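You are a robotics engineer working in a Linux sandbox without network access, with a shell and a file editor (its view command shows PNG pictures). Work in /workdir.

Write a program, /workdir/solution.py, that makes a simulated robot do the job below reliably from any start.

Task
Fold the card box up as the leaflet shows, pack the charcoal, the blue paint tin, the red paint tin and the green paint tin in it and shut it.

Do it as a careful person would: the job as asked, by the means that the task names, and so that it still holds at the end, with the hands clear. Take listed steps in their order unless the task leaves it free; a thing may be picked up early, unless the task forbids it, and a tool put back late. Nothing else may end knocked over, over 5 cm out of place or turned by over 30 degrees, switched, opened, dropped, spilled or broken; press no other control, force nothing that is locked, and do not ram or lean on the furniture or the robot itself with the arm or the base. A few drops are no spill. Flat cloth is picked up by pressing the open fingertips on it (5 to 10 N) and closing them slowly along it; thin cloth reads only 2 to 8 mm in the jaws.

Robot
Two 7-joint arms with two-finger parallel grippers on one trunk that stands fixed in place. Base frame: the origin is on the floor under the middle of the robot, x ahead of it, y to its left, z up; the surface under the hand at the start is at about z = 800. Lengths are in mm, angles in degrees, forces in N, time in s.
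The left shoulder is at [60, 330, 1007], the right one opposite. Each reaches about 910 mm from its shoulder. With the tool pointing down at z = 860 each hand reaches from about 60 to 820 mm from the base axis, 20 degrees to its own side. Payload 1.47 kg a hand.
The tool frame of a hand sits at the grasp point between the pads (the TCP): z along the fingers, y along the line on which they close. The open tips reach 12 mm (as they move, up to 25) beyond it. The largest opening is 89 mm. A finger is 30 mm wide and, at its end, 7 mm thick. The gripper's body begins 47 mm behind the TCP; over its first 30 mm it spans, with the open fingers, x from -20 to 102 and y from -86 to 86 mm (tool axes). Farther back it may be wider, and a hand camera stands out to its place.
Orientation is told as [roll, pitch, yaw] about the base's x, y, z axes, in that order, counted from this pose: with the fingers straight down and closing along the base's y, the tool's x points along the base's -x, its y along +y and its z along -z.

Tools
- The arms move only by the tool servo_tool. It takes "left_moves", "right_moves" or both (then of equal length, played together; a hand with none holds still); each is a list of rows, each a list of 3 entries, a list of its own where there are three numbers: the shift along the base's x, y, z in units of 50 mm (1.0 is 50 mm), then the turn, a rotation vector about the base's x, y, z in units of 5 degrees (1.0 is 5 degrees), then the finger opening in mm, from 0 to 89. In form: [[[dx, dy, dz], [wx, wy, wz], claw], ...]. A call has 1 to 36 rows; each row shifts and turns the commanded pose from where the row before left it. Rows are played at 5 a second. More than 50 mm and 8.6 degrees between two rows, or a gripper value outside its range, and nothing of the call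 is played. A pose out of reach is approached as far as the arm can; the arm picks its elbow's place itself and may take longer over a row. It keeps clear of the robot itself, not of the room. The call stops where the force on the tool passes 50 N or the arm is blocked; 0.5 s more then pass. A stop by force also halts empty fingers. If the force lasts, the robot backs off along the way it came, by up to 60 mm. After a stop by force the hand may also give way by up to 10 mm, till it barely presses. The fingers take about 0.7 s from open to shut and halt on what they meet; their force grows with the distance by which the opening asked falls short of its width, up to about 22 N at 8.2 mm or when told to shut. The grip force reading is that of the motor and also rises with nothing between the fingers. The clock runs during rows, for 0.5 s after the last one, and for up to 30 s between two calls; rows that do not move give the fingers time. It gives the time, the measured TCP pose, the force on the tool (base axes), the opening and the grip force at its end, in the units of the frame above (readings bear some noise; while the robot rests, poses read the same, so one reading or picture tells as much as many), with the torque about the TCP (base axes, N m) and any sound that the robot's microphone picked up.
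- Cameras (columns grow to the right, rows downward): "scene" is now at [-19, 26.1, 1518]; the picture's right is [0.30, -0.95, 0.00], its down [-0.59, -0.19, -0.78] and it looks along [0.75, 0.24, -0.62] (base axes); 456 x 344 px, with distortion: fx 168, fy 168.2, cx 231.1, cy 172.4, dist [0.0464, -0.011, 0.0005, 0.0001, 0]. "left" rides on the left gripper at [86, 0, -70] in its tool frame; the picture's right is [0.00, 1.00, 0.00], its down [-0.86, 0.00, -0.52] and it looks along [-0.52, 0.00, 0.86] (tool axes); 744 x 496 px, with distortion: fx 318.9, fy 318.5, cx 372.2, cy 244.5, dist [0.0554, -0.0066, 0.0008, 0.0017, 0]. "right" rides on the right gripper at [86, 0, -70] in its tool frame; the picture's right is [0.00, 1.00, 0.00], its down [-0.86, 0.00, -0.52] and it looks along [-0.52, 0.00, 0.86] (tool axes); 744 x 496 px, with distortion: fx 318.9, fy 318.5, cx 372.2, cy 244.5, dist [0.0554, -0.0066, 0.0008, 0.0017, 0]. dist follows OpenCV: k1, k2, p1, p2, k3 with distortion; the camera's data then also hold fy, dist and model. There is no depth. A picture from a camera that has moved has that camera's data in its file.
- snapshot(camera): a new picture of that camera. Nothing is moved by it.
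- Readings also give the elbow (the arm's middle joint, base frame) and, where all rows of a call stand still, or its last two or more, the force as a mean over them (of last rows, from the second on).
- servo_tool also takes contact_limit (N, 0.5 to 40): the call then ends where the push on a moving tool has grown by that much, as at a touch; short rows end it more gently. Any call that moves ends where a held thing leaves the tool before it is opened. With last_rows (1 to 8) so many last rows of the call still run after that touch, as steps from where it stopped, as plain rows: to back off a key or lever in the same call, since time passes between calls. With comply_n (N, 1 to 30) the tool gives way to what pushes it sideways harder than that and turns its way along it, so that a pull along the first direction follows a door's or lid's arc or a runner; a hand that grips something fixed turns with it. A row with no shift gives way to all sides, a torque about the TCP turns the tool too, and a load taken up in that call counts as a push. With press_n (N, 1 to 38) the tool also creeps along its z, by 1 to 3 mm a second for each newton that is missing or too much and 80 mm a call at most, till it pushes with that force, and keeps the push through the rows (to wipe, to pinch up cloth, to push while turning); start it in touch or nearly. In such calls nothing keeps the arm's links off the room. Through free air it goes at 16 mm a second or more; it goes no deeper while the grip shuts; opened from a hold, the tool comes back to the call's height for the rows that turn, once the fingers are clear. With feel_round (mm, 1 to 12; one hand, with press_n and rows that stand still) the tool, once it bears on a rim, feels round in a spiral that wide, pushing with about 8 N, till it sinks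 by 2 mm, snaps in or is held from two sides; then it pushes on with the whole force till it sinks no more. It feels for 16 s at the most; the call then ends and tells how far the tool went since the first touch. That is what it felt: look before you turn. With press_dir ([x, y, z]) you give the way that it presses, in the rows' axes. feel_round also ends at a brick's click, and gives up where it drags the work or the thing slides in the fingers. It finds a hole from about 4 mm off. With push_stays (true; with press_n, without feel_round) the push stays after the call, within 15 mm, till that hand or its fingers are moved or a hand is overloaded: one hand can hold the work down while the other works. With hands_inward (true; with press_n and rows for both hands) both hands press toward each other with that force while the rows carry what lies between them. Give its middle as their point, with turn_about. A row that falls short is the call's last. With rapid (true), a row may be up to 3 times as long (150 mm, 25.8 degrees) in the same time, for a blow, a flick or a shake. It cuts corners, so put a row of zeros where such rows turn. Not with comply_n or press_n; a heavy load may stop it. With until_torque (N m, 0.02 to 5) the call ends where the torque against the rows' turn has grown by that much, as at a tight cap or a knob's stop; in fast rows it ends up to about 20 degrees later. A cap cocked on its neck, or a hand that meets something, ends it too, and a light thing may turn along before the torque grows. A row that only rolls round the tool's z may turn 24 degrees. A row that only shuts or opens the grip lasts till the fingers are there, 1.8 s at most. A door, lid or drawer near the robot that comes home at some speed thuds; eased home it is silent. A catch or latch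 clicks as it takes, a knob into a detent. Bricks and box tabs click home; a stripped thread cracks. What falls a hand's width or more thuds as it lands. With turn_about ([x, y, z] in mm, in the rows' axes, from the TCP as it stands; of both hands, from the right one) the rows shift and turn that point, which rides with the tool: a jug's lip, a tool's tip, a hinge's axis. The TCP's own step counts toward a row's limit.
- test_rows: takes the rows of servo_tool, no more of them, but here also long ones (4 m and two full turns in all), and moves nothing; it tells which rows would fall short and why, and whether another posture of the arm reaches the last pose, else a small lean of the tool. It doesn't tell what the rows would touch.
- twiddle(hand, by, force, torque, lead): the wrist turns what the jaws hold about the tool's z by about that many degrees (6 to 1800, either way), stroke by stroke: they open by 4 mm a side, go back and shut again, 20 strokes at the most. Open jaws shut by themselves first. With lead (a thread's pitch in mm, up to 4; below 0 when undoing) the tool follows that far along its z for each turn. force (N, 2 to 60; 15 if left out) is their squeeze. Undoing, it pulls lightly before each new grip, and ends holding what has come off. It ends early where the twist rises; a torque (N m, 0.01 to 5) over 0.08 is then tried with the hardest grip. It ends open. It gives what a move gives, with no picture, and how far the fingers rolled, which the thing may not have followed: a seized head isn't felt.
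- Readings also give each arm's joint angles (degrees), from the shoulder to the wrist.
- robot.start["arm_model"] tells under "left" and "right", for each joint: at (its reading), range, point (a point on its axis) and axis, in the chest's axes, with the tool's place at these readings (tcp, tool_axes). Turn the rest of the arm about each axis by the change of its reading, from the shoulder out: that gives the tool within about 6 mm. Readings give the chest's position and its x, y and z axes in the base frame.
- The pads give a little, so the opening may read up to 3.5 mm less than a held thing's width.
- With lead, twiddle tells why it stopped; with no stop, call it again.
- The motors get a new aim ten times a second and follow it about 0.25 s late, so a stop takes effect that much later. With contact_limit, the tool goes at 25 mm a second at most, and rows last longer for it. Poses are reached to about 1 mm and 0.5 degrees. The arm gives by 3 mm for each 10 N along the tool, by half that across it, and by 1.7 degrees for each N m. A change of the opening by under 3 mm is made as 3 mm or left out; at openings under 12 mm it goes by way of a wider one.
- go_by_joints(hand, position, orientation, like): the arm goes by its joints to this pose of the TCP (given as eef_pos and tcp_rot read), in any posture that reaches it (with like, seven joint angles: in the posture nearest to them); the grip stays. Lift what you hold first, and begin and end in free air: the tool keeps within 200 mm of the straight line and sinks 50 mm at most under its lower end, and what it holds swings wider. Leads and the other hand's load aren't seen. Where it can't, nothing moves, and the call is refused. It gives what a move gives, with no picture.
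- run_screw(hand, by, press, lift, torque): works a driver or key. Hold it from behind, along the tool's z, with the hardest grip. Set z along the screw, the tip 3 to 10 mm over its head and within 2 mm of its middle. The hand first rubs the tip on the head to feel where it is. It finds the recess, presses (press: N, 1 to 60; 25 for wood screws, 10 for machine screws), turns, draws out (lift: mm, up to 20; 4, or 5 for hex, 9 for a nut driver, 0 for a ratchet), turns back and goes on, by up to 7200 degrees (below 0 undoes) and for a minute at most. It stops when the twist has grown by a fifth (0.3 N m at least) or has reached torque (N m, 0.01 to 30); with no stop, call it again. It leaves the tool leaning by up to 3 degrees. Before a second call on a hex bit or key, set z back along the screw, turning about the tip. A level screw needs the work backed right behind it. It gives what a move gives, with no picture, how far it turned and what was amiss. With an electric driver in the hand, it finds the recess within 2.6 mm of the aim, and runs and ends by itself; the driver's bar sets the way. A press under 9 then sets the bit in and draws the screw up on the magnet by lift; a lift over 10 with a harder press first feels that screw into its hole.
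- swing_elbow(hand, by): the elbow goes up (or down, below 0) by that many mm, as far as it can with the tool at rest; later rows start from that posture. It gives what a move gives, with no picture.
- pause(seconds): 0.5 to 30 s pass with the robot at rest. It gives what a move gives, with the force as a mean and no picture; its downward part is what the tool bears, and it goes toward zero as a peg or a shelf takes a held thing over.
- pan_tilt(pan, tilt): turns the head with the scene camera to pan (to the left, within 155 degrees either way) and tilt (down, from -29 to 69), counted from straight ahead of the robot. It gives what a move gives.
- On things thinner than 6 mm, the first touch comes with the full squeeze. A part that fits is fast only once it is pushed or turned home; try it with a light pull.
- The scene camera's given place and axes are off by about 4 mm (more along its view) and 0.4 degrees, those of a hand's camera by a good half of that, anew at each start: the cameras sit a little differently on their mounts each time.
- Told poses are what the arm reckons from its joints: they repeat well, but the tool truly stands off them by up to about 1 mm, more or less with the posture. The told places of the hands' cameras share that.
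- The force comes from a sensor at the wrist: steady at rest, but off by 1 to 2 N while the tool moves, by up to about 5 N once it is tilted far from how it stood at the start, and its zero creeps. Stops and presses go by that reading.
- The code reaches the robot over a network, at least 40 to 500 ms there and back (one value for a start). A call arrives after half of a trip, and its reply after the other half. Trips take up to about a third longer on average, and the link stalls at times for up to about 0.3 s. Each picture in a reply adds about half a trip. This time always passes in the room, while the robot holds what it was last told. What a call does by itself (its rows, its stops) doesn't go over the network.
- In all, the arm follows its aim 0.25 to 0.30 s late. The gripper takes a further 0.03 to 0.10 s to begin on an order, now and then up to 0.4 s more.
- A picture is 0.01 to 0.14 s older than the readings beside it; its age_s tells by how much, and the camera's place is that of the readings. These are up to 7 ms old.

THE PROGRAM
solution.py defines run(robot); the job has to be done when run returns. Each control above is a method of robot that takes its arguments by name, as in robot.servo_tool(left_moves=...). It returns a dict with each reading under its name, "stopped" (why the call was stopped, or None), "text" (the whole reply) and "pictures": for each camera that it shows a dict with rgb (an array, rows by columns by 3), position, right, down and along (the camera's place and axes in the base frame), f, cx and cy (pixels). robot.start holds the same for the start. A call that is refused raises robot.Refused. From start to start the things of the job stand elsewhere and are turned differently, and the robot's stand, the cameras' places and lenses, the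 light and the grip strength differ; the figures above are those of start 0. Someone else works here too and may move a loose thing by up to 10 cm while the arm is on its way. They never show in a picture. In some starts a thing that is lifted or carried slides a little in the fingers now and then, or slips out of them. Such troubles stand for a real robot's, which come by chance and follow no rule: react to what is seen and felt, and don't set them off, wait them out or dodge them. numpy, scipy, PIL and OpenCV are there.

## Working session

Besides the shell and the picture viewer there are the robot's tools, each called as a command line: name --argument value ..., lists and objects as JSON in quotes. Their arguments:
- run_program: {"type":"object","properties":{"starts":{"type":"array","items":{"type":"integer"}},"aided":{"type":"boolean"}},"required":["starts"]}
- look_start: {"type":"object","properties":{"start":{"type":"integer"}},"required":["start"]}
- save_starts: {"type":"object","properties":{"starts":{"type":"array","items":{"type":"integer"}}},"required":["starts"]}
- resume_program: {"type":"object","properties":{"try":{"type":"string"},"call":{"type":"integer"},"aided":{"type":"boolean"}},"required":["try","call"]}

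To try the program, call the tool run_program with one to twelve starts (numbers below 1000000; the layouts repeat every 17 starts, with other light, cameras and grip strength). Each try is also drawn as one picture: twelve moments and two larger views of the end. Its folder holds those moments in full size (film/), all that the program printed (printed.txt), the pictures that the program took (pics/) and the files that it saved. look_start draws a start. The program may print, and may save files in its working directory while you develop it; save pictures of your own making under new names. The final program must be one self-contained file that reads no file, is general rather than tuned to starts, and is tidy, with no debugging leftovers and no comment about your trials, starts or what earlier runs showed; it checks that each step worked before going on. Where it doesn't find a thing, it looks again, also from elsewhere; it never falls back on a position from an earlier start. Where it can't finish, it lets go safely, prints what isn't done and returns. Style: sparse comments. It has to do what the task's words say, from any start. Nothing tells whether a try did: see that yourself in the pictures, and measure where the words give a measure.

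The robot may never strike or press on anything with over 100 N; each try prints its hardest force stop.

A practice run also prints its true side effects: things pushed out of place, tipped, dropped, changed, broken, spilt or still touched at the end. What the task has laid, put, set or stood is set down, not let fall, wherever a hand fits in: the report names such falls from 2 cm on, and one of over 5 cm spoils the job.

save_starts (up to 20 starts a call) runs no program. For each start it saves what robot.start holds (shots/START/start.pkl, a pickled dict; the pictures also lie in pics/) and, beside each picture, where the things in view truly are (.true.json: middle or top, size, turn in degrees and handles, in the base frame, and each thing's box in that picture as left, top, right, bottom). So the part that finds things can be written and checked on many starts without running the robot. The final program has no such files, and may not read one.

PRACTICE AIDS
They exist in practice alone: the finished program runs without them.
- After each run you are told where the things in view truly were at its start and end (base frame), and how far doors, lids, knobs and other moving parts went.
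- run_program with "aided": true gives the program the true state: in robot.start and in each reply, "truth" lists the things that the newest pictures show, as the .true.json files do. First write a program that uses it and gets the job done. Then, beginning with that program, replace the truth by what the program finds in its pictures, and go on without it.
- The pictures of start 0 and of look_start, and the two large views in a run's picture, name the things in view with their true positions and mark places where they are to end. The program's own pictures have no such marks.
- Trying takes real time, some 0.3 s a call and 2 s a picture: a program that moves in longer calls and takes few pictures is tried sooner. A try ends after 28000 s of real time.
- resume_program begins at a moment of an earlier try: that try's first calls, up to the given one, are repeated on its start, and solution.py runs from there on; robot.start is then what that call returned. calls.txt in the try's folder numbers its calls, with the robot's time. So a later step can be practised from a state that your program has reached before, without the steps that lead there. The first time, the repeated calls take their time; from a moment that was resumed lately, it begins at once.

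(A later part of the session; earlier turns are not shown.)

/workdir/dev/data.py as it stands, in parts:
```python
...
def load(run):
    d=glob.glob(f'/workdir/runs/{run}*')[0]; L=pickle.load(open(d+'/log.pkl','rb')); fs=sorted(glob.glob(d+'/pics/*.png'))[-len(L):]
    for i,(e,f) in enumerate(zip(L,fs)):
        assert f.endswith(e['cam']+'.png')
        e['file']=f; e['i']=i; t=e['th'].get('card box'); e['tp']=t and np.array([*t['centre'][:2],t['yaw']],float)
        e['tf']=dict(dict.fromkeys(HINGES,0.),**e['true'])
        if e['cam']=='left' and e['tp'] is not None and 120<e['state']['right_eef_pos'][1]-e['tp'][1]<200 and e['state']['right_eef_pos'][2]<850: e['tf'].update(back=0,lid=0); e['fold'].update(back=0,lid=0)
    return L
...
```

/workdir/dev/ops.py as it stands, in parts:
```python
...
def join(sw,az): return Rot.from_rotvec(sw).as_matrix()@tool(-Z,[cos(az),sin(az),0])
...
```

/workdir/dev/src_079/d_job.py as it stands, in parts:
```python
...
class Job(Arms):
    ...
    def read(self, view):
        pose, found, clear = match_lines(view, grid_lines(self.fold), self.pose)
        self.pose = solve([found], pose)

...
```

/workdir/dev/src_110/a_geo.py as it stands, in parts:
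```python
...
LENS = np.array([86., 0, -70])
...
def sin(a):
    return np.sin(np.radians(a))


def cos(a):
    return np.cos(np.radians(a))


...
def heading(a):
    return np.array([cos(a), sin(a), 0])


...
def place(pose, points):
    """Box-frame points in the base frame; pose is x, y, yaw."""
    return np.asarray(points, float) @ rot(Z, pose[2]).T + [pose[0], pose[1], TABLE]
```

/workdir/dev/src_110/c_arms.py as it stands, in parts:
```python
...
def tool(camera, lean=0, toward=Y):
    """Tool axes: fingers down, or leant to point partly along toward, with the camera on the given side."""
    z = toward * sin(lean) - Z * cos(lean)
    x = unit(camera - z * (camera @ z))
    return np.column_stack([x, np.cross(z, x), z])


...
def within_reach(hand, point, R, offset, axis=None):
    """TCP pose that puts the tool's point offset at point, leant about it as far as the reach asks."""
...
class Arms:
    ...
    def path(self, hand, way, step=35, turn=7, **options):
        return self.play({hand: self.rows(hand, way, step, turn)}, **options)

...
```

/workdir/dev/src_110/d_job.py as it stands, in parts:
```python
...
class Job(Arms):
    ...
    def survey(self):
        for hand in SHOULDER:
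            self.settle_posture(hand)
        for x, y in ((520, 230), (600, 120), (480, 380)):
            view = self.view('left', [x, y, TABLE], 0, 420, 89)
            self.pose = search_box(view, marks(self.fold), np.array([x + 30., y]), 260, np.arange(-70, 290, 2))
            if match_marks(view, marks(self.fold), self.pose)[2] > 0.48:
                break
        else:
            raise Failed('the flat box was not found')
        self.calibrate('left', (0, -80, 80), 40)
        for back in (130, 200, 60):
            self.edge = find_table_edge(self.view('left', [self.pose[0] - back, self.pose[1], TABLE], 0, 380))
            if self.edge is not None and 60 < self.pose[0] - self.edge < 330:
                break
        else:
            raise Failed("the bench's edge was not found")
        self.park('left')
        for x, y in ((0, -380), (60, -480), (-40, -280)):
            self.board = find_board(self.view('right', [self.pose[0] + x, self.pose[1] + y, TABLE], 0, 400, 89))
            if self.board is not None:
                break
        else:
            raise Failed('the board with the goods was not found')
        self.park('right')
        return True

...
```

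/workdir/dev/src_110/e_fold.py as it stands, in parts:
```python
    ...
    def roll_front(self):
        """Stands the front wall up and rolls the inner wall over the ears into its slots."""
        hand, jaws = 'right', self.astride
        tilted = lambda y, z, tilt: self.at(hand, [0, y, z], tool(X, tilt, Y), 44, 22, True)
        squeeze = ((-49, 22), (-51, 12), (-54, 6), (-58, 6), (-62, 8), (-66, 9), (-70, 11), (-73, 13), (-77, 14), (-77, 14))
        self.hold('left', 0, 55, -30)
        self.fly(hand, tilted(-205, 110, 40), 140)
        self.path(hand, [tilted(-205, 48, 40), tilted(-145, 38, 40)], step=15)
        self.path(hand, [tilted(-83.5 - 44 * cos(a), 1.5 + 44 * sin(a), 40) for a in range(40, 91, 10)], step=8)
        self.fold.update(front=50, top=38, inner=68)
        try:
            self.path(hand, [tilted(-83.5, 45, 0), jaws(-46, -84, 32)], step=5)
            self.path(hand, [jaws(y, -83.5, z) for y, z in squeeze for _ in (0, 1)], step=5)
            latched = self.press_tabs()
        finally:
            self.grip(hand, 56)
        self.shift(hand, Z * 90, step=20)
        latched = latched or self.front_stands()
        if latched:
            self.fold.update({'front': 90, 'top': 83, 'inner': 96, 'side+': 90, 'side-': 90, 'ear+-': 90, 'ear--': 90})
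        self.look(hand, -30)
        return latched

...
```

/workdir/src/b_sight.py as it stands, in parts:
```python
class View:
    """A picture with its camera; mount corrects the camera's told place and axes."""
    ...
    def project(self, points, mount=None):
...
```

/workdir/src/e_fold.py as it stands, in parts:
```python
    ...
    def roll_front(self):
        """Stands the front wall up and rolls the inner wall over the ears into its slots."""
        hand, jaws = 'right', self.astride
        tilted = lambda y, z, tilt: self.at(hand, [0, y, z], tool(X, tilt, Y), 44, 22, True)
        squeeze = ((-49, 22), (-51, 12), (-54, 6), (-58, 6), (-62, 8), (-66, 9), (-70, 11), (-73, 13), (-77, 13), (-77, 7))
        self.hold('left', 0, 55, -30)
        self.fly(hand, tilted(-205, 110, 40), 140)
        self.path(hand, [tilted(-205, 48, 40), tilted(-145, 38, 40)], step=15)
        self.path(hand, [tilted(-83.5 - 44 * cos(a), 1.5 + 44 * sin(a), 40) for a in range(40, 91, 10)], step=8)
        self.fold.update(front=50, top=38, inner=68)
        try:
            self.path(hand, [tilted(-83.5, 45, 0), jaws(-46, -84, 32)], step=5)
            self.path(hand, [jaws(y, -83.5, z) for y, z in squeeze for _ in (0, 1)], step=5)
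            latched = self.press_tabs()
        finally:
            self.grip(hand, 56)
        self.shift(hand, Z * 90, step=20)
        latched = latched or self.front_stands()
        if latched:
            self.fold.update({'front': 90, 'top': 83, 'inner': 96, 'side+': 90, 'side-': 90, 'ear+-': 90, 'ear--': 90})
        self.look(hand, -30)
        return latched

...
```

```bash
cd /workdir; cat src/f_pack.py; cat runs/113_start204/printed.txt; cat dev/data.py; cat dev/sheet.py
```

```text
    def support(self, spot):
        """Height of what a thing would lie on there."""
        if np.all(np.abs(self.local(np.r_[spot, 0])[:2]) < [90, 80]):
            return TABLE + 3
        return TABLE + 9 * (cv2.pointPolygonTest(self.board.astype(np.float32), tuple(map(float, spot)), False) > 0)

    def see_goods(self, view, name, hint=None):
        """Notes the goods that the picture shows, and gives the one named."""
        seen = {n: see_thing(view, n, self.support, self.edge, hint if n == name else None) for n in SEATS}
        self.goods.update({n: thing for n, thing in seen.items() if thing and thing.sure})
        return seen[name]

    def find(self, name):
        """Looks for a thing where it was last, then over the board, the box and round about."""
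        last, board, hint = self.goods.pop(name, None), np.r_[self.board.mean(0), TABLE], None
        spots = [last.centre] * 2 if last else []
        spots += [board, place(self.pose, [0, -90, 0]), place(self.pose, [0, 0, 0]), board, board - Y * 130, board - X * 110, board + X * 80]
        for k, spot in enumerate(spots * 2):
            for turn in ((0, -50, 50)[k % 3], (-55, 10, -10)[k % 3]):
                try:
                    view = self.view('right', spot, bearing(spot - SHOULDER['right']) + turn, 260 if hint or (last and k == 0) else 400, 89)
                except Blocked:
                    break
                hint = self.see_goods(view, name, hint)
                if not hint or hint.sure:
                    break
                spot = hint.centre
            if hint and hint.sure:
                return hint
            hint = None
        raise Failed('it is not to be seen')

    def is_packed(self, name):
        """Lying in the box, out of the way of the wings and the flap."""
        thing = self.goods.get(name)
        return name in self.laid and thing and np.all(np.abs(self.local(thing.points) - [0, 9, 16]) < [84, 73, 22])

    def clutter(self, name):
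        """Points of the walls and of the other goods."""
        corners = [(-90, 78), (-90, -74), (90, -74), (90, -84), (-90, -84), (90, -74), (90, 78), (-90, 78)]
        points = [place(self.pose, np.linspace((*a, 0), (*b, 0), 30)) for a, b in zip(corners, corners[1:])]
        points[-1] = points[-1][np.abs(self.local(points[-1])[:, 0]) > 32]
        for other, thing in self.goods.items():
            rim = cv2.convexHull(thing.points[:, :2].astype(np.float32))[:, 0]
            points += [np.linspace((*a, TABLE), (*b, TABLE), 12) for a, b in zip(rim, np.roll(rim, 1, 0)) if other != name]
        return np.concatenate(points)

    def plan_grasp(self, name):
        """The camera's side, the tool's lean, which is kept for setting down, and the room beside the thing."""
        thing = self.goods[name]
        away, around = bearing(thing.centre - SHOULDER['right']), self.clutter(name) - thing.centre
        sides = bearing(thing.axes[:, 0]) + np.array([0, 180]) if name == 'charcoal' else away + np.arange(-90, 90, 10)
        room = lambda a: np.abs(around @ heading(a + 90))[np.abs(around @ heading(a)) < 19].min(initial=99) - breadth(name) / 2
        side = min(sides, key=lambda a: abs(wrap(a - away)) + 20 * max(0, 28 - room(a)))
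        camera, seat, pads = heading(side), place(self.pose, [*SEATS[name], 8]), Z * tip(breadth(name))
        for lean in range(0, 26, 2):
            R, Q = tool(camera, lean, camera), rot(Z, self.pose[2]) @ tool(X, lean, X)
            if max(stretch('right', thing.centre + Z * 30 - R @ pads, R), stretch('right', seat - Q @ pads, Q)) < 634:
                return camera, lean, room(side)
        return camera, 0, room(side)

    def nudge(self, name):
        """Draws a thing by its top away from what crowds it, which also lays it flat if it leans or stands on edge."""
        hand, thing = 'right', self.goods[name]
        clutter = self.clutter(name)
        gap = lambda spot: np.linalg.norm((thing.points[:, None] + spot - thing.centre - clutter)[..., :2], axis=2).min()
        ways = ROUND if abs(thing.axes[2, 2]) > 0.5 else [unit(thing.axes[:, 2] * [e, e, 0]) for e in (1, -1)]
        way = max(ways, key=lambda w: sum(gap(thing.centre + w * d) for d in (8, 16, 24)))
        R = tool(heading(bearing(thing.centre - SHOULDER[hand])))
        over = lambda z: (*within_reach(hand, np.r_[thing.centre[:2], z], R, Z * tip(0)), 0)
        self.fly(hand, over(TABLE + 110), 130)
        self.path(hand, [over(thing.points[:, 2].max() + 8)], step=15)
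        if self.path(hand, [over(thing.centre[2])], step=2, contact_limit=1.5):
            self.path(hand, [(self.aim[hand][0] + way * 28, None, None)], step=4, press_n=3, press_dir=[0, 0, -1])
        self.shift(hand, Z * 90)

    def pick(self, name):
        """Takes a thing up once a look from right above shows that it still lies there. Gives the tool's lean, or None."""
        hand, width, thing = 'right', breadth(name), self.goods[name]

        def over(z, g):
            R = tool(camera, lean, camera)
            return (*within_reach(hand, thing.centre + Z * (z - 10 + 15 * sin(lean)), R, Z * tip(width)), g)
        for _ in range(4):
            camera, lean, room = self.plan_grasp(name)
            self.fly(hand, over(90, 89), 130)
            before, thing = thing, self.see_goods(self.snap(hand), name, None if thing.flat else thing)
            thing = thing if thing and thing.sure else self.find(name)
            if np.linalg.norm(thing.centre - before.centre) < 8:
                break
        camera, lean, room = self.plan_grasp(name)
        if room < 14 or abs(thing.axes[2, 2]) < 0.95:
            return self.nudge(name)
        opening = width + 2 * np.clip(room - 15, 3, 11)
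        self.fly(hand, over(70, opening))
        self.lower(hand, [over(25, opening), over(3.5, opening)])
        self.grip(hand, width - 5)
        if self.width(hand) < width - 4:
            self.grip(hand, opening)
            self.shift(hand, Z * 90)
            raise Blocked('the fingers closed on nothing')
        self.carrying = True
        self.shift(hand, Z * 32, step=12)
        return lean

    def put(self, name, lean):
        """Carries low; if the seat is not free, the thing goes back to where it came from."""
        hand, width, (x, y), (source, axes) = 'right', breadth(name), SEATS[name], self.aim['right']
        over = lambda y, z: self.at(hand, [x, y, z + 15 * sin(lean)], tool(X, lean, X), width)[:2] + (width - 5,)
        if self.fingertips(hand)[1] < -125:
            self.fly(hand, over(-140, 48))
            self.path(hand, [over(-128, 76), over(y, 76)], step=18)
        else:
            self.fly(hand, over(y, 80), 90)
        if self.width(hand) < width - 4:
            self.lose_load()
        if self.path(hand, [over(y, 24)], step=10, contact_limit=12):
            self.path(hand, [over(y, 80)], step=18)
            self.fly(hand, (source + Z * 40, axes, None))
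            return self.set_down(80)
        self.set_down(24)
        self.laid.add(name)

    def set_down(self, depth):
        self.shift('right', -Z * depth, contact_limit=3, step=2 if depth < 30 else 5)
        self.carrying = False
        self.grip('right', self.width('right') + 8, 2)
        self.shift('right', Z * 100, step=25)

    def pack(self, name):
        self.park('left')
        if name not in self.goods:
            self.find(name)
        if not self.is_packed(name):
            self.laid.discard(name)
            lean = self.pick(name)
            if lean is not None:
                self.put(name, lean)
            self.goods.pop(name)
            self.see_goods(self.look('right'), name)
            if name not in self.goods:
                self.find(name)
        return self.is_packed(name)

    def behind_lid(self, back, lid, r):
        """Waypoint of the left fingertips on the lid's outer face, r from its hinge."""
        u = lambda a: np.array([0, cos(a), sin(a)])
        clear = 1.5 + 15 * abs(sin(back + lid + 55))
        spot = np.array([0, 81.5, 1.5]) + 51 * u(back) + r * u(back + lid) - clear * u(back + lid + 90)
        return self.at('left', spot, tool(-Y, 55, -Y))

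    def tuck_flap(self):
        """The right fingertips guide the flap's edge past the wall top; the lid gives way freely once it is in."""
        corner = lambda y, z: self.at('right', [0, y - 13.6, z - 6.3], tool(Y, 25, Y))
        rest = self.force('left')
        for y in (-66.5, -62, -57):
            self.path('right', [corner(-125, 70), corner(-120, 86)], step=15)
            self.path('right', [corner(-94, 86), corner(-80, 77), corner(-72, 70), corner(y, 66)], step=6)
            self.path('left', [self.behind_lid(90, b, 62) for b in range(70, 83, 2)])
            self.path('right', [corner(-80, 67)], step=2)
            if np.linalg.norm(self.force('left') - rest) < 9:
                return self.path('right', [corner(-120, 75)], step=15)
            self.path('left', [self.behind_lid(90, b, 62) for b in (78, 74, 71, 68)])
        raise Blocked('the flap does not go in')

    def shut(self):
        """The left hand swings the lid over from behind while the right one keeps the box from sliding."""
        R, behind = tool(-Y, 55, -Y), self.behind_lid
        front = lambda y, z: self.at('right', [0, y, z], tool(Y, 50, Y), 60)
        self.park('left')
        self.fly('right', front(-140, 90), 150)
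        self.path('right', [front(-110, 32), front(-92, 27)], step=12)
        self.fly('left', self.at('left', [0, 380, 170], R), 230)
        self.path('left', [self.at('left', [0, y, z], R) for y, z in ((350, 50), (320, 24), (262, 24))], step=20)
        self.path('left', [behind(a, 0, np.interp(a, [20, 60], [140, 125])) for a in np.arange(20, 86, 5)], step=18)
        near = 18 if self.fold['lid'] > 45 else 48
        self.fold['lid'] = 60
        self.path('left', [behind(90, 0, near + 2), behind(90, 20, near)], step=12)
        self.wait(4)
        if self.path('left', [behind(90, b, np.interp(b, [20, 64], [near, 62])) for b in np.arange(24, 69, 4)], contact_limit=14):
            raise Blocked('a wing does not go in')
        self.path('right', [front(-130, 34)], step=15)
        self.tuck_flap()
        self.path('right', [front(-120, 32), front(-92, 27)], step=15)
        rest = self.force('left')
        if self.path('left', [behind(90, 82, 100), behind(90, 84, 135), behind(90, 90, 135)], step=10, contact_limit=22):
            raise Blocked('the flap does not go in')
        for b in (92, 94, 96, 98):
            self.path('left', [behind(90, b, 135)], step=6)
            if np.linalg.norm(self.force('left') - rest) > 9:
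                break
        self.wait(15)
        self.shift('left', Z * 20, step=4)
        self.shift('left', Z * 90)
        self.path('right', [front(-140, 60), front(-170, 140)])
        self.park('right')
        self.wait(5)
        self.fold.update(back=88, lid=92, flap=87)
        view = self.view('left', place(self.pose, [8, 0, 20]), 0, 320)
        pose, _, clear = read_box(view, self.pose, self.fold)
        if clear > 0.45 and lid_is_down(view, pose):
            self.pose = pose
            return True
        self.fold['lid'] = 60
        self.look('left', -60)

    def step(self, what, action, *arguments):
        upset = False
        for _ in range(8 if action == self.pack else 4):
            try:
                if upset:
                    self.recover()
                upset = False
                self.keep_station()
                if action(*arguments):
                    return
                print(f'{what}: not right yet')
            except (Blocked, self.robot.Refused) as trouble:
                print(f'{what}: {trouble}')
                upset = True
        raise Failed('it did not work')

    def recover(self):
        self.back_off()
        if self.board is not None:
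            self.park('right')
            self.look('left')
            self.park('left')

    def keep_station(self):
        """Draws the box back if it has been moved far."""
        if self.station is not None and max(np.linalg.norm((self.pose - self.station)[:2]) / 40, abs(wrap(self.pose[2])) / 10) > 1:
            if self.fold['front'] > 70:
                self.draw_tray(self.station[0])
            elif self.fold['front'] < 8:
                self.bring(self.station[0])

    def back_off(self):
        self.aim = {hand: self.measured(hand) for hand in SHOULDER}
        if self.carrying:
            self.set_down(110)
        self.carrying = False
        for hand in sorted(SHOULDER, key=lambda h: bool(self.holding[h])):
            self.holding[hand] = 'loose' if self.aim[hand][0][2] < TABLE + 200 else None
            self.let_go(hand)

    def lay_out(self):
        self.bring(np.clip(440, self.edge + 105, self.edge + 122))
        self.park('left')
        self.calibrate('right', (70, 0, -80), -60)
        self.park('right')
        return True

    def steps(self):
        yield 'find the box and the goods', self.survey
        yield 'draw the card into place', self.lay_out
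        for name in ('side-', 'side+'):
            yield 'fold up the sides', self.fold_side, name
        for name in ('ear-+', 'ear++', 'ear+-', 'ear--'):
            yield 'fold in the ears', self.fold_ear, name
        yield 'raise the front wall', self.raise_front
        yield 'roll the inner wall into its slots', self.roll_front
        yield 'raise the back wall', lambda: self.draw_tray(self.edge + 155)
        yield 'raise the back wall', self.raise_back
        for name in ('wing-', 'wing+'):
            yield 'fold the wings', self.fold_wing, name
        yield 'fold the flap', self.fold_flap
        yield 'stand the lid up', lambda: self.draw_tray(np.clip(470, self.edge + 110, self.edge + 155))
        yield 'stand the lid up', self.raise_lid
        for name in SEATS:
            yield f'pack the {name}' + ' paint tin' * (name != 'charcoal'), self.pack, name
        yield 'shut the lid', self.shut


    r=f(s,*a,**k); s.say(name+' '+' '.join(str(x) for x in a[:2] if isinstance(x,(str,int)))+(f' -> {r:.1f}' i    raise Failed('the board with the goods was not found')
<run_path>.Failed: the board with the goods was not found

import glob,pickle,cv2,numpy as np,sys
G={}
exec(''.join(open(f).read() for f in sorted(glob.glob('/workdir/src/[a-d]*.py'))),G)
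globals().update({k:v for k,v in G.items() if not k.startswith('__')})
np.set_printoptions(precision=1, suppress=True, linewidth=200)
def load(run):
    d=glob.glob(f'/workdir/runs/{run}*')[0]; L=pickle.load(open(d+'/log.pkl','rb')); fs=sorted(glob.glob(d+'/pics/*.png'))[-len(L):]
    for i,(e,f) in enumerate(zip(L,fs)):
        assert f.endswith(e['cam']+'.png')
        e['file']=f; e['i']=i; t=e['th'].get('card box'); e['tp']=t and np.array([*t['centre'][:2],t['yaw']],float)
        e['tf']=dict(dict.fromkeys(HINGES,0.),**e['true'])
        if e['cam']=='left' and e['tp'] is not None and 120<e['state']['right_eef_pos'][1]-e['tp'][1]<200 and e['state']['right_eef_pos'][2]<850: e['tf'].update(back=0,lid=0); e['fold'].update(back=0,lid=0)
    return L
def getview(e,mount=None):
    return View(dict(e['pic'],rgb=cv2.imread(e['file'])[...,::-1]),e['mount'] if mount is None else mount)
def draw(v,pose,lines,col,im,s=2):
    for l in lines:
        p=v.project(place(pose,l))*s+(s-1)/2; cv2.line(im,tuple(np.round(p[0]*16).astype(int)),tuple(np.round(p[1]*16).astype(int)),col,1,cv2.LINE_AA,4)
def canvas(v,s=2): return cv2.resize(v.rgb[...,::-1].astype(np.uint8),None,fx=s,fy=s,interpolation=cv2.INTER_CUBIC)
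import sys,glob,cv2,numpy as np
run=glob.glob(f'runs/{sys.argv[1]}*')[0]; fs=sorted(glob.glob(run+'/pics/*.png'))[3:]
idx=eval(sys.argv[2]); sc=float(sys.argv[3]) if len(sys.argv)>3 else 0.6
ims=[]
for i in idx:
    im=cv2.resize(cv2.imread(fs[i]),(int(744*sc),int(496*sc)),interpolation=cv2.INTER_AREA); cv2.putText(im,f'{i%len(fs)} '+fs[i].split('/')[-1][:-4],(5,15),0,.5,(0,255,255),1); ims.append(im)
n=int(1500//(744*sc))
while len(ims)%n: ims.append(ims[0]*0)
cv2.imwrite('dev/s.png',np.vstack([np.hstack(ims[k:k+n]) for k in range(0,len(ims),n)]))
```

```bash
cd /workdir; python3 -c "
import cv2,numpy as np
ims=[cv2.imread(f'runs/113_start204/pics/{k}_right.png') for k in ('023','025','028')]
import glob
f=sorted(glob.glob('runs/110_start204/pics/*right.png'));print(f[:4])
ims.append(cv2.imread(f[1] if '000' in f[0] else f[0]))
cv2.imwrite('dev/s.png',np.vstack([np.hstack(ims[:2]),np.hstack(ims[2:])]))"; cat runs/113_start204/trace.txt | head -40; cat runs/113_start204/calls.txt | cut -c1-150
```

```text
['runs/110_start204/pics/000_right.png', 'runs/110_start204/pics/019_right.png', 'runs/110_start204/pics/021_right.png', 'runs/110_start204/pics/048_right.png']
 12   28s calibrate left [488. 347. -11.] err [-0.5 -0.1 -0.3] 
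Traceback (most recent call last):
  File "solution.py", line 1394, in run
    try: main(s)
         ~~~~^^^
  File "solution.py", line 1337, in main
    for st in list(s.steps())[:5]: s.step(*st)
                                   ~~~~~~^^^^^
  File "solution.py", line 1275, in step
    if action(*arguments):
       ~~~~~~^^^^^^^^^^^^
  File "solution.py", line 1388, in g
    r=f(s,*a,**k); s.say(name+' '+' '.join(str(x) for x in a[:2] if isinstance(x,(str,int)))+(f' -> {r:.1f}' if isinstance(r,float) else ' FALSE' if r is not None and not r else '')); return r
  File "solution.py", line 639, in survey
    raise Failed('the board with the goods was not found')
<run_path>.Failed: the board with the goods was not found
 21   41s end [488. 347. -11.] err [-0.5 -0.1 -0.3] 
1 3.8 s go_by_joints
2 4.8 s go_by_joints
3 8.4 s go_by_joints
4 11.0 s servo_tool
5 11.2 s snapshot
6 15.6 s servo_tool
7 17.4 s servo_tool
8 17.6 s snapshot
9 20.9 s servo_tool
10 21.2 s snapshot
11 26.7 s servo_tool
12 27.7 s servo_tool
13 27.9 s snapshot
14 31.5 s servo_tool
15 31.7 s snapshot
16 34.4 s servo_tool
17 36.7 s servo_tool
18 36.9 s snapshot
19 38.6 s servo_tool
20 38.9 s snapshot
21 40.8 s servo_tool
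22 41.0 s snapshot
```

View /workdir/dev/s.png

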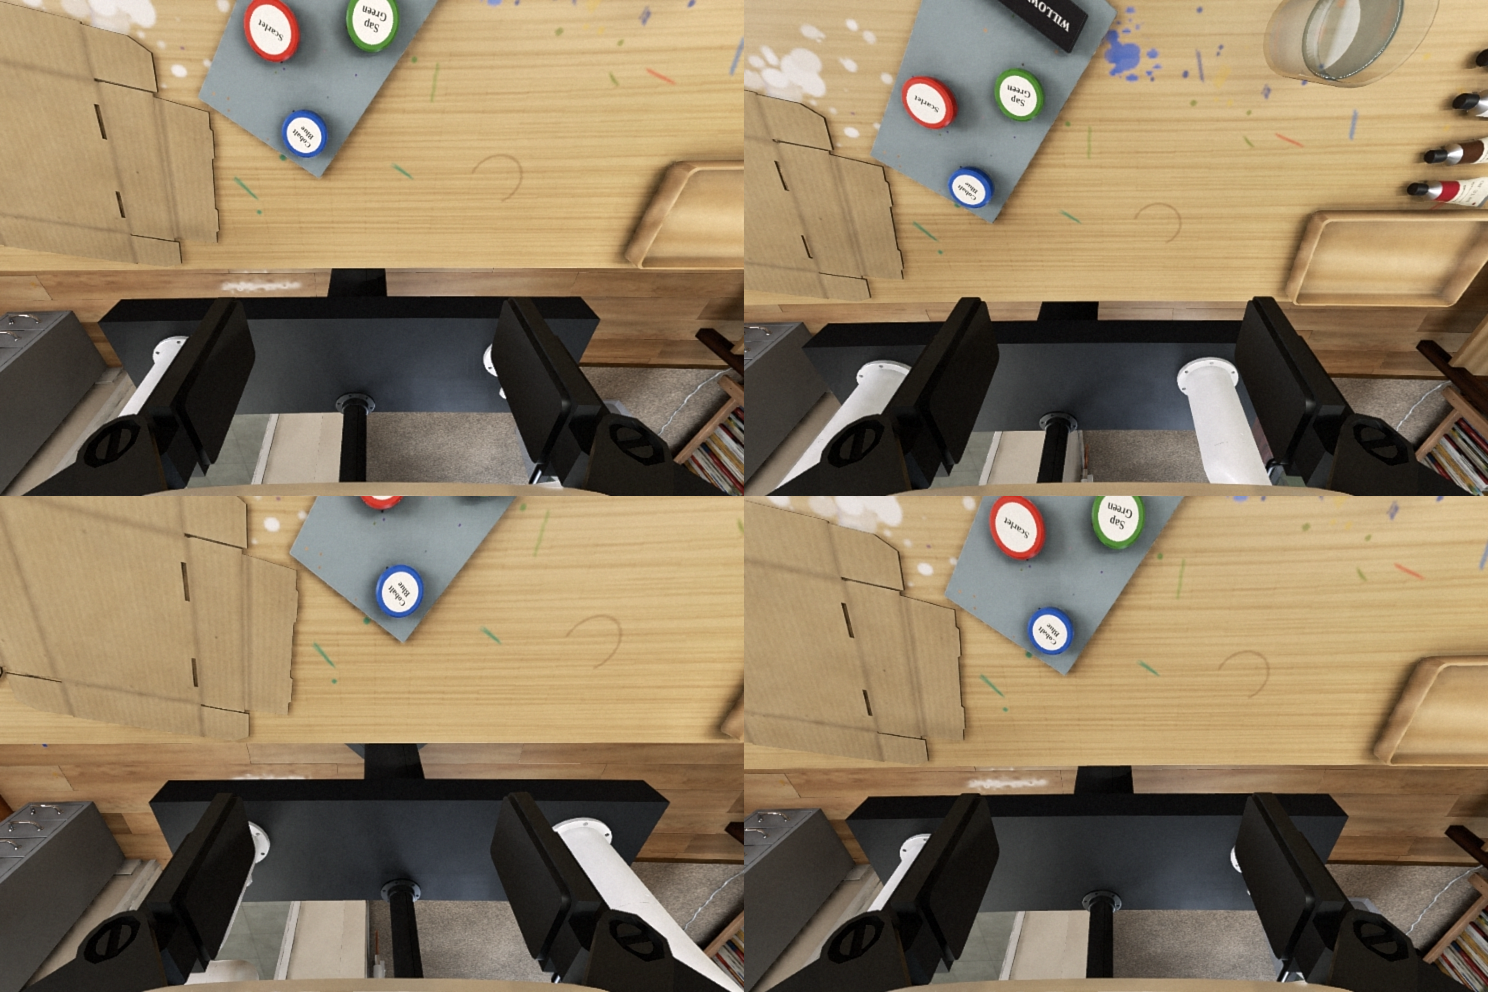

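```bash
cd /workdir; ls shots | tr '\n' ' '; cat > dev/v11.py <<'E'
from data import *
import json,os
seen={}
for d in sorted(glob.glob('/workdir/shots/*')):
    n=int(''.join(c for c in os.path.basename(d) if c.isdigit()))
    th={}
    for f in glob.glob(d+'/**/*.true.json',recursive=True):
        j=json.load(open(f)); j=j if isinstance(j,list) else j.get('things',j)
        for t in j: th[t['name']]=t
    if n%17 not in seen: seen[n%17]=th
print({k:v for k,v in seen[0].items() if 'board' in k or 'box' in k}, list(seen[0]))
E
cd dev; python3 v11.py
```

```text
0 1 10 11 12 13 14 15 16 2 3 4 5 6 7 8 9 {'card box': {'name': 'card box', 'centre': [488.0, 346.0, 801.0], 'size': [183.0, 163.0, 3.0], 'yaw': -11.0, 'tilt': 0, 'foot_top_z': [800.0, 803.0], 'box': [374, 135, 558, 297]}, 'card box inside': {'name': 'card box inside', 'top': [488.0, 348.0, 803.0], 'size': [156.0, 126.0], 'yaw': -11.0}, 'card box left front ear': {'name': 'card box left front ear', 'centre': [353.0, 264.0, 801.0], 'handles': [[358.0, 239.0, 801.0]], 'moves': 'turns', 'axis': [-0.98, 0.19, 0.0], 'pivot': [357.0, 292.0, 801.0], 'now': -0.0, 'shut_open': [90.0, 0.0], 'box': [355, 77, 425, 135]}, 'card box front wall': {'name': 'card box front wall', 'centre': [467.0, 241.0, 801.0], 'moves': 'turns', 'axis': [-0.98, 0.19, 0.0], 'pivot': [472.0, 266.0, 801.0], 'now': -0.0, 'shut_open': [90.0, 0.0], 'box': [334, 126, 409, 278]}, 'card box wall top': {'name': 'card box wall top', 'centre': [462.0, 213.0, 801.0], 'moves': 'turns', 'axis': [-0.98, 0.19, 0.0], 'pivot': [463.0, 216.0, 801.0], 'now': -0.0, 'shut_open': [90.0, 0.0], 'box': [330, 129, 359, 270]}, 'card box inner wall': {'name': 'card box inner wall', 'centre': [456.0, 185.0, 801.0], 'handles': [[453.0, 168.0, 801.0]], 'moves': 'turns', 'axis':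 [-0.98, 0.19, 0.0], 'pivot': [461.0, 210.0, 801.0], 'now': -0.0, 'shut_open': [90.0, 0.0], 'box': [291, 122, 353, 269]}, 'card box left side': {'name': 'card box left side', 'centre': [373.0, 369.0, 801.0], 'moves': 'turns', 'axis': [0.19, 0.98, 0.0], 'pivot': [398.0, 364.0, 801.0], 'now': 0.0, 'shut_open': [90.0, 0.0], 'box': [411, 80, 582, 167]}} ['card box', 'charcoal', 'card box inside', 'blue paint tin', 'red paint tin', 'green paint tin', 'tube tray', 'paint tube', 'card box left front ear', 'card box front wall', 'card box wall top', 'card box inner wall', 'card box left side']
```

```bash
cd /workdir; cat > dev/v11.py <<'E'
from data import *
import json,os
def cam(p,R):
    ax=np.array([[0,1,0],[-.857,0,-.515],[-.515,0,.857]])@R.T
    return View(dict(rgb=np.zeros((496,744,3)),position=p+R@LENS,right=ax[0],down=ax[1],along=ax[2],f=318.9,fy=318.5,cx=372,cy=244.5,dist=[.055,-.0066,0,0,0]))
def vw(target,dist):
    sight = LENS + np.array([-sin(16), 0, cos(16)]) * dist
    return cam(*within_reach('right', np.array(target, float), tool(heading(0)), sight))
for n in range(17):
    th={}
    for f in glob.glob(f'/workdir/shots/{n}/**/*.true.json',recursive=True):
        j=json.load(open(f)); j=j if isinstance(j,list) else j.get('things',j)
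        for t in j: th[t['name']]=t
    b=[v for k,v in th.items() if 'board' in k or 'palette' in k]
    box=np.array(th['card box']['centre'])
    if not b: print(n,box,th['card box']['yaw'],'no board',[ (k,th[k]['centre'][:2]) for k in th if 'tin' in k or 'charc' in k]); continue
    b=b[0]; s=np.array(b['size'][:2])/2
    C=place([*b['centre'][:2],b['yaw']],[[s[0],s[1],9],[s[0],-s[1],9],[-s[0],-s[1],9],[-s[0],s[1],9]])
    out=[]
    for x,y in ((0, -380), (60, -480), (-40, -280)):
        px=vw([box[0]+x,box[1]+y,800],400).project(C); out.append((int(px[:,1].min()),int(px[:,1].max()),int(min(px[:,0].min(),744-px[:,0].max()))))
    print(n,box[:2],th['card box']['yaw'],b['name'],b['centre'][:2],b['yaw'],out)
E
cd dev; python3 v11.py; cd ..; grep -h -i "board" runs/110_*/printed.txt | head; cat dev/aid.py
```

```text
0 [488. 346. 801.] -11.0 no board [('charcoal', [700.0, -52.0]), ('blue paint tin', [518.0, 38.0]), ('red paint tin', [610.0, 57.0]), ('green paint tin', [618.0, -36.0])]
1 [581. 206.] -36.0 goods board [678.0, -177.0] -173.0 [(-65, 155, 210), (26, 203, 127), (-146, 119, 63)]
2 [548. 306.] 18.0 goods board [578.0, -90.0] -105.0 [(-56, 250, 236), (29, 285, 234), (-128, 225, 102)]
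3 [604. 293.] 170.0 goods board [666.0, -134.0] -89.0 [(-88, 221, 228), (7, 262, 238), (-173, 193, 76)]
4 [537. 149.] 8.0 goods board [509.0, -276.0] -92.0 [(44, 276, 245), (110, 307, 256), (-10, 253, 121)]
5 [488. 195.] -1.0 goods board [559.0, -197.0] -15.0 [(-49, 190, 202), (33, 233, 158), (-119, 157, 73)]
6 [486. 112. 801.] 13.0 no board [('charcoal', [415.0, -265.0]), ('blue paint tin', [615.0, -300.0]), ('red paint tin', [533.0, -345.0]), ('green paint tin', [499.0, -258.0])]
7 [478. 206.] -5.0 goods board [446.0, -134.0] 0.0 [(120, 239, 207), (173, 275, 134), (78, 212, 176)]
8 [563. 252.] 26.0 goods board [633.0, -76.0] 131.0 [(-130, 224, 159), (-28, 263, 82), (-217, 196, 189)]
9 [588. 171.] 10.0 goods board [616.0, -254.0] 159.0 [(0, 229, 184), (72, 269, 201), (-62, 201, 67)]
10 [665.  99.] 27.0 goods board [675.0, -272.0] -1.0 [(73, 214, 230), (132, 258, 149), (27, 182, 127)]
11 [640. 146.] 12.0 goods board [596.0, -241.0] -21.0 [(87, 276, 235), (144, 315, 182), (41, 252, 135)]
12 [502. 250.] -9.0 goods board [480.0, -119.0] 158.0 [(60, 261, 235), (123, 294, 168), (11, 237, 146)]
13 [584. 289.] 13.0 goods board [656.0, -77.0] 161.0 [(-62, 196, 216), (22, 239, 142), (-130, 164, 106)]
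14 [544. 253. 801.] -15.0 no board [('charcoal', [702.0, 4.0]), ('blue paint tin', [583.0, -160.0]), ('red paint tin', [578.0, -67.0]), ('green paint tin', [672.0, -74.0])]
15 [546. 226.] 16.0 goods board [546.0, -143.0] -4.0 [(77, 224, 230), (137, 262, 151), (31, 195, 132)]
16 [609. 304.] -41.0 goods board [582.0, -37.0] -109.0 [(24, 288, 259), (92, 323, 194), (-30, 266, 186)]
import pickle, sys, traceback
np.set_printoptions(precision=1, suppress=True, linewidth=200)
NAMES={'left side':'side-','right side':'side+','left front ear':'ear--','right front ear':'ear+-','left back ear':'ear-+','right back ear':'ear++','front wall':'front','wall top':'top','inner wall':'inner','back wall':'back','lid':'lid','left lid wing':'wing-','right lid wing':'wing+','lid flap':'flap'}
class Dev(Job):
    SHOW=('lid','back','flap','wing-','wing+','front','top','inner')
    def __init__(s,robot):
        s.th={}; s.now={}; s.true={}; s.log=[]; s.n=0; s.last={}
        super().__init__(robot); s.note(robot.start); s.n=0
    def note(s,r):
        super().note(r); s.n+=1
        if 'truth' in r:
            s.now={t['name']:t for t in r['truth']}; s.th.update(s.now)
            for n,t in s.now.items():
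                if n[9:] in NAMES: s.true[NAMES[n[9:]]]=t['now']
        if r.get('stopped') and 'as was asked' not in r['stopped']: print('   STOPPED:',str(r['stopped'])[:100])
        for l in r['text'].split('\n'):
            if 'reach' in l or 'heard' in l or 'clear of' in l: print('   !!',s.n,l[:160])
        return r
    def tp(s):
        t=s.th.get('card box'); return None if t is None else np.array([*t['centre'][:2],t['yaw']],float)
    def say(s,tag):
        ch={k:round(v) for k,v in s.true.items() if abs(v-s.last.get(k,0))>1.5}; s.last.update({k:s.true[k] for k in ch})
        e='' if s.pose is None or s.tp() is None else np.r_[(s.pose-s.tp())[:2],wrap(s.pose[2]-s.tp()[2])]
        print(f"{s.n:3d} {s.state['time_s']:4.0f}s",tag,s.tp(),'err',e,' '.join(f'{k}={v}' for k,v in ch.items()))
    def snap(s,c):
        v=super().snap(c)
        s.log.append(dict(n=s.n,cam=c,edge=s.edge,board=s.board,pic={k:x for k,x in v.data.items() if k!='rgb'},mount=v.mount.copy(),true=dict(s.true),now=s.now,th=dict(s.th),pose=None if s.pose is None else s.pose.copy(),fold=dict(s.fold),state={k:x for k,x in s.state.items() if k not in('pictures','truth','arm_model')}))
        return v
    def look(s,hand,y=20,asked=None):
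        n=s.n; v=super().look(hand,y,asked); k=sum(e['n']>n for e in s.log)
        if k>1: print('   look took',k,'FALSE')
        if asked: print('      asked',asked,s.fold[asked],'true',s.true.get(asked))
        return v
    def see_goods(s,view,name,hint=None):
        t=super().see_goods(view,name,hint); tr=s.now.get(name if name=='charcoal' else name+' paint tin')
        print('      see',name,t and (s.local(t.centre),t.flat,t.sure,round(float(t.miss),1)),t and tr and t.centre-tr['centre'],tr and tr['tilt'])
        return t
    def put(s,name,lean):
        print('      held',s.width('right'),s.state['right_gripper_force'],lean); return super().put(name,lean)
    def wait(s,t):
        super().wait(t)
        if t==3: print('      carried',s.force('left'),s.force('right'))
    def st(s,t):
        s.snap('scene'); print('  ',t,' '.join(f"{NAMES[n[9:]]}={x['now']:.0f}" for n,x in s.now.items() if NAMES.get(n[9:]) in s.SHOW),s.tp(),s.force('left'),s.force('right'),s.fingertips('right'),round(s.width('right'),1))
    def resume(s,edge,board=None):
        s.edge=edge; s.pose=s.tp(); s.fold.update(s.true); t=s.th.get('goods board') or board and dict(centre=board,yaw=board[2])
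        if t: s.board=place([*t['centre'][:2],t['yaw']],[[75,140,0],[-75,140,0],[-75,-140,0],[75,-140,0]])[:,:2]
def traced(name):
    f=getattr(Job,name)
    def g(s,*a,**k):
        r=f(s,*a,**k); s.say(name+' '+' '.join(str(x) for x in a[:2] if isinstance(x,(str,int)))+(f' -> {r:.1f}' if isinstance(r,float) else ' FALSE' if r is not None and not r else '')); return r
    setattr(Dev,name,g)
for n in TRACE: traced(n)
def run(robot):
    out=sys.stdout; sys.stdout=open('trace.txt','w')
    s=Dev(robot)
    try: main(s)
    except Exception: traceback.print_exc(file=sys.stdout); s.say('end')
    sys.stdout.close(); sys.stdout=out; print(*[l[:110] for l in open('trace.txt') if any(k in l for k in ('FALSE','STOPPED','Failed','Error','reach',' shut '))][-8:],sep='')
    pickle.dump(s.log,open('log.pkl','wb'))
```

```bash
cd /workdir; python3 - <<'E'
s=open('dev/v11.py').read()
s=s.replace("    if not b: print","    b=b or {0:[dict(name='',centre=[620,7],yaw=54+90,size=[280,150])]}.get(n)\n    if not b: print")
s=s.replace("((0, -380), (60, -480), (-40, -280))","((70,-380),(150,-380),(0,-380),(70,-500),(200,-300))").replace(",400).project",",420).project").replace("b['name'],","b['size'],")
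s=s.replace("px=vw(","V=vw(").replace(".project(C);","; px=V.project(C);").replace("744-px[:,0].max()))))","744-px[:,0].max())),int(V.eye[2])))")
open('dev/v11.py','w').write(s)
E
cd dev; python3 v11.py
```

```text
0 [488. 346.] -11.0 [280, 150] [620, 7] 144 [(-94, 229, 225, 1208), (22, 281, 237, 1214), (-243, 180, 207, 1203), (-101, 228, 122, 1203), (76, 320, 216, 1215)]
1 [581. 206.] -36.0 [150.0, 280.0, 9.0] [678.0, -177.0] -173.0 [(44, 208, 242, 1213), (125, 264, 255, 1218), (-49, 155, 222, 1205), (45, 208, 129, 1212), (169, 301, 192, 1217)]
2 [548. 306.] 18.0 [150.0, 280.0, 9.0] [578.0, -90.0] -105.0 [(50, 293, 259, 1213), (129, 347, 269, 1217), (-41, 247, 245, 1205), (48, 288, 227, 1209), (172, 396, 202, 1215)]
3 [604. 293.] 170.0 [150.0, 280.0, 9.0] [666.0, -134.0] -89.0 [(27, 269, 257, 1216), (111, 329, 268, 1218), (-69, 219, 240, 1211), (29, 265, 230, 1215), (156, 382, 198, 1213)]
4 [537. 149.] 8.0 [150.0, 280.0, 9.0] [509.0, -276.0] -92.0 [(122, 310, 265, 1207), (188, 362, 274, 1215), (50, 272, 252, 1203), (121, 308, 246, 1205), (226, 409, 212, 1218)]
5 [488. 195.] -1.0 [150.0, 280.0, 9.0] [559.0, -197.0] -15.0 [(55, 236, 229, 1203), (134, 288, 242, 1211), (-35, 189, 212, 1203), (52, 236, 154, 1203), (175, 328, 180, 1217)]
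6 [486. 112. 801.] 13.0 no board [('charcoal', [415.0, -265.0]), ('blue paint tin', [615.0, -300.0]), ('red paint tin', [533.0, -345.0]), ('green paint tin', [499.0, -258.0])]
7 [478. 206.] -5.0 [150.0, 280.0, 9.0] [446.0, -134.0] 0.0 [(181, 275, 230, 1203), (236, 324, 242, 1211), (122, 235, 216, 1203), (180, 276, 132, 1203), (271, 366, 242, 1216)]
8 [563. 252.] 26.0 [150.0, 280.0, 9.0] [633.0, -76.0] 131.0 [(2, 268, 199, 1212), (91, 321, 215, 1217), (-109, 221, 172, 1203), (-2, 266, 87, 1210), (137, 364, 242, 1217)]
9 [588. 171.] 10.0 [150.0, 280.0, 9.0] [616.0, -254.0] 159.0 [(88, 274, 209, 1213), (160, 331, 217, 1219), (9, 226, 194, 1203), (87, 272, 194, 1212), (200, 378, 150, 1218)]
10 [665.  99.] 27.0 [150.0, 280.0, 9.0] [675.0, -272.0] -1.0 [(143, 262, 250, 1218), (208, 321, 257, 1219), (78, 211, 238, 1213), (142, 261, 144, 1218), (246, 368, 202, 1216)]
11 [640. 146.] 12.0 [150.0, 280.0, 9.0] [596.0, -241.0] -21.0 [(153, 320, 248, 1217), (216, 381, 250, 1219), (90, 274, 241, 1212), (153, 319, 173, 1217), (255, 434, 183, 1216)]
12 [502. 250.] -9.0 [150.0, 280.0, 9.0] [480.0, -119.0] 158.0 [(134, 295, 252, 1205), (197, 349, 258, 1215), (66, 257, 241, 1203), (133, 294, 164, 1203), (235, 395, 208, 1217)]
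13 [584. 289.] 13.0 [150.0, 280.0, 9.0] [656.0, -77.0] 161.0 [(45, 246, 239, 1215), (124, 304, 246, 1218), (-46, 195, 225, 1208), (42, 243, 140, 1213), (167, 352, 190, 1214)]
14 [544. 253. 801.] -15.0 no board [('charcoal', [702.0, 4.0]), ('blue paint tin', [583.0, -160.0]), ('red paint tin', [578.0, -67.0]), ('green paint tin', [672.0, -74.0])]
15 [546. 226.] 16.0 [150.0, 280.0, 9.0] [546.0, -143.0] -4.0 [(146, 267, 252, 1210), (208, 322, 262, 1216), (82, 221, 238, 1203), (146, 265, 149, 1207), (246, 368, 208, 1217)]
16 [609. 304.] -41.0 [150.0, 280.0, 9.0] [582.0, -37.0] -109.0 [(106, 330, 266, 1216), (174, 387, 265, 1217), (32, 285, 263, 1212), (104, 325, 187, 1215), (215, 440, 249, 1212)]
```

```bash
cd /workdir; cp dev/src_110/f_pack.py src/f_pack.py; cp dev/src_110/e_fold.py src/e_fold.py; python3 - <<'E'
def rep(f,a,b):
    s=open(f).read(); assert s.count(a)==1,(f,a); open(f,'w').write(s.replace(a,b))
rep('src/e_fold.py','(-77, 14), (-77, 14))','(-77, 13), (-77, 7))')
rep('src/d_job.py','((0, -380), (60, -480), (-40, -280))','((80, -380), (160, -380), (0, -380), (60, -480), (220, -330), (80, -260))')
rep('src/d_job.py',"TABLE], 0, 400, 89))","TABLE], 0, 420, 89))")
rep('src/f_pack.py','8 if action == self.pack else 4','8 if action in (self.pack, self.fold_side) else 4')
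E
diff -r dev/src_110 src; sh dev/mk.sh final; cp -r src dev/src_115; cp solution.py dev/final_115.py; python3 -m pyflakes solution.py; python3 -c "print([(n,n%17) for n in range(306,340)])"
```

```text
diff -r dev/src_110/b_sight.py src/b_sight.py
185c185
<         fold[asked] = angle if clear > (0.33 if asked == 'back' else 0.55) else 0
---
>         fold[asked] = angle if clear > (0.33 if asked == 'back' or abs(angle - 90) < 8 else 0.55) else 0
diff -r dev/src_110/d_job.py src/d_job.py
66,67c66,67
<         for x, y in ((0, -380), (60, -480), (-40, -280)):
<             self.board = find_board(self.view('right', [self.pose[0] + x, self.pose[1] + y, TABLE], 0, 400, 89))
---
>         for x, y in ((80, -380), (160, -380), (0, -380), (60, -480), (220, -330), (80, -260)):
>             self.board = find_board(self.view('right', [self.pose[0] + x, self.pose[1] + y, TABLE], 0, 420, 89))
diff -r dev/src_110/e_fold.py src/e_fold.py
190c190
<         squeeze = ((-49, 22), (-51, 12), (-54, 6), (-58, 6), (-62, 8), (-66, 9), (-70, 11), (-73, 13), (-77, 14), (-77, 14))
---
>         squeeze = ((-49, 22), (-51, 12), (-54, 6), (-58, 6), (-62, 8), (-66, 9), (-70, 11), (-73, 13), (-77, 13), (-77, 7))
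diff -r dev/src_110/f_pack.py src/f_pack.py
209c209
<         for _ in range(8 if action == self.pack else 4):
---
>         for _ in range(8 if action in (self.pack, self.fold_side) else 4):
[(306, 0), (307, 1), (308, 2), (309, 3), (310, 4), (311, 5), (312, 6), (313, 7), (314, 8), (315, 9), (316, 10), (317, 11), (318, 12), (319, 13), (320, 14), (321, 15), (322, 16), (323, 0), (324, 1), (325, 2), (326, 3), (327, 4), (328, 5), (329, 6), (330, 7), (331, 8), (332, 9), (333, 10), (334, 11), (335, 12), (336, 13), (337, 14), (338, 15), (339, 16)]
python3.13: No module named pyflakes
```

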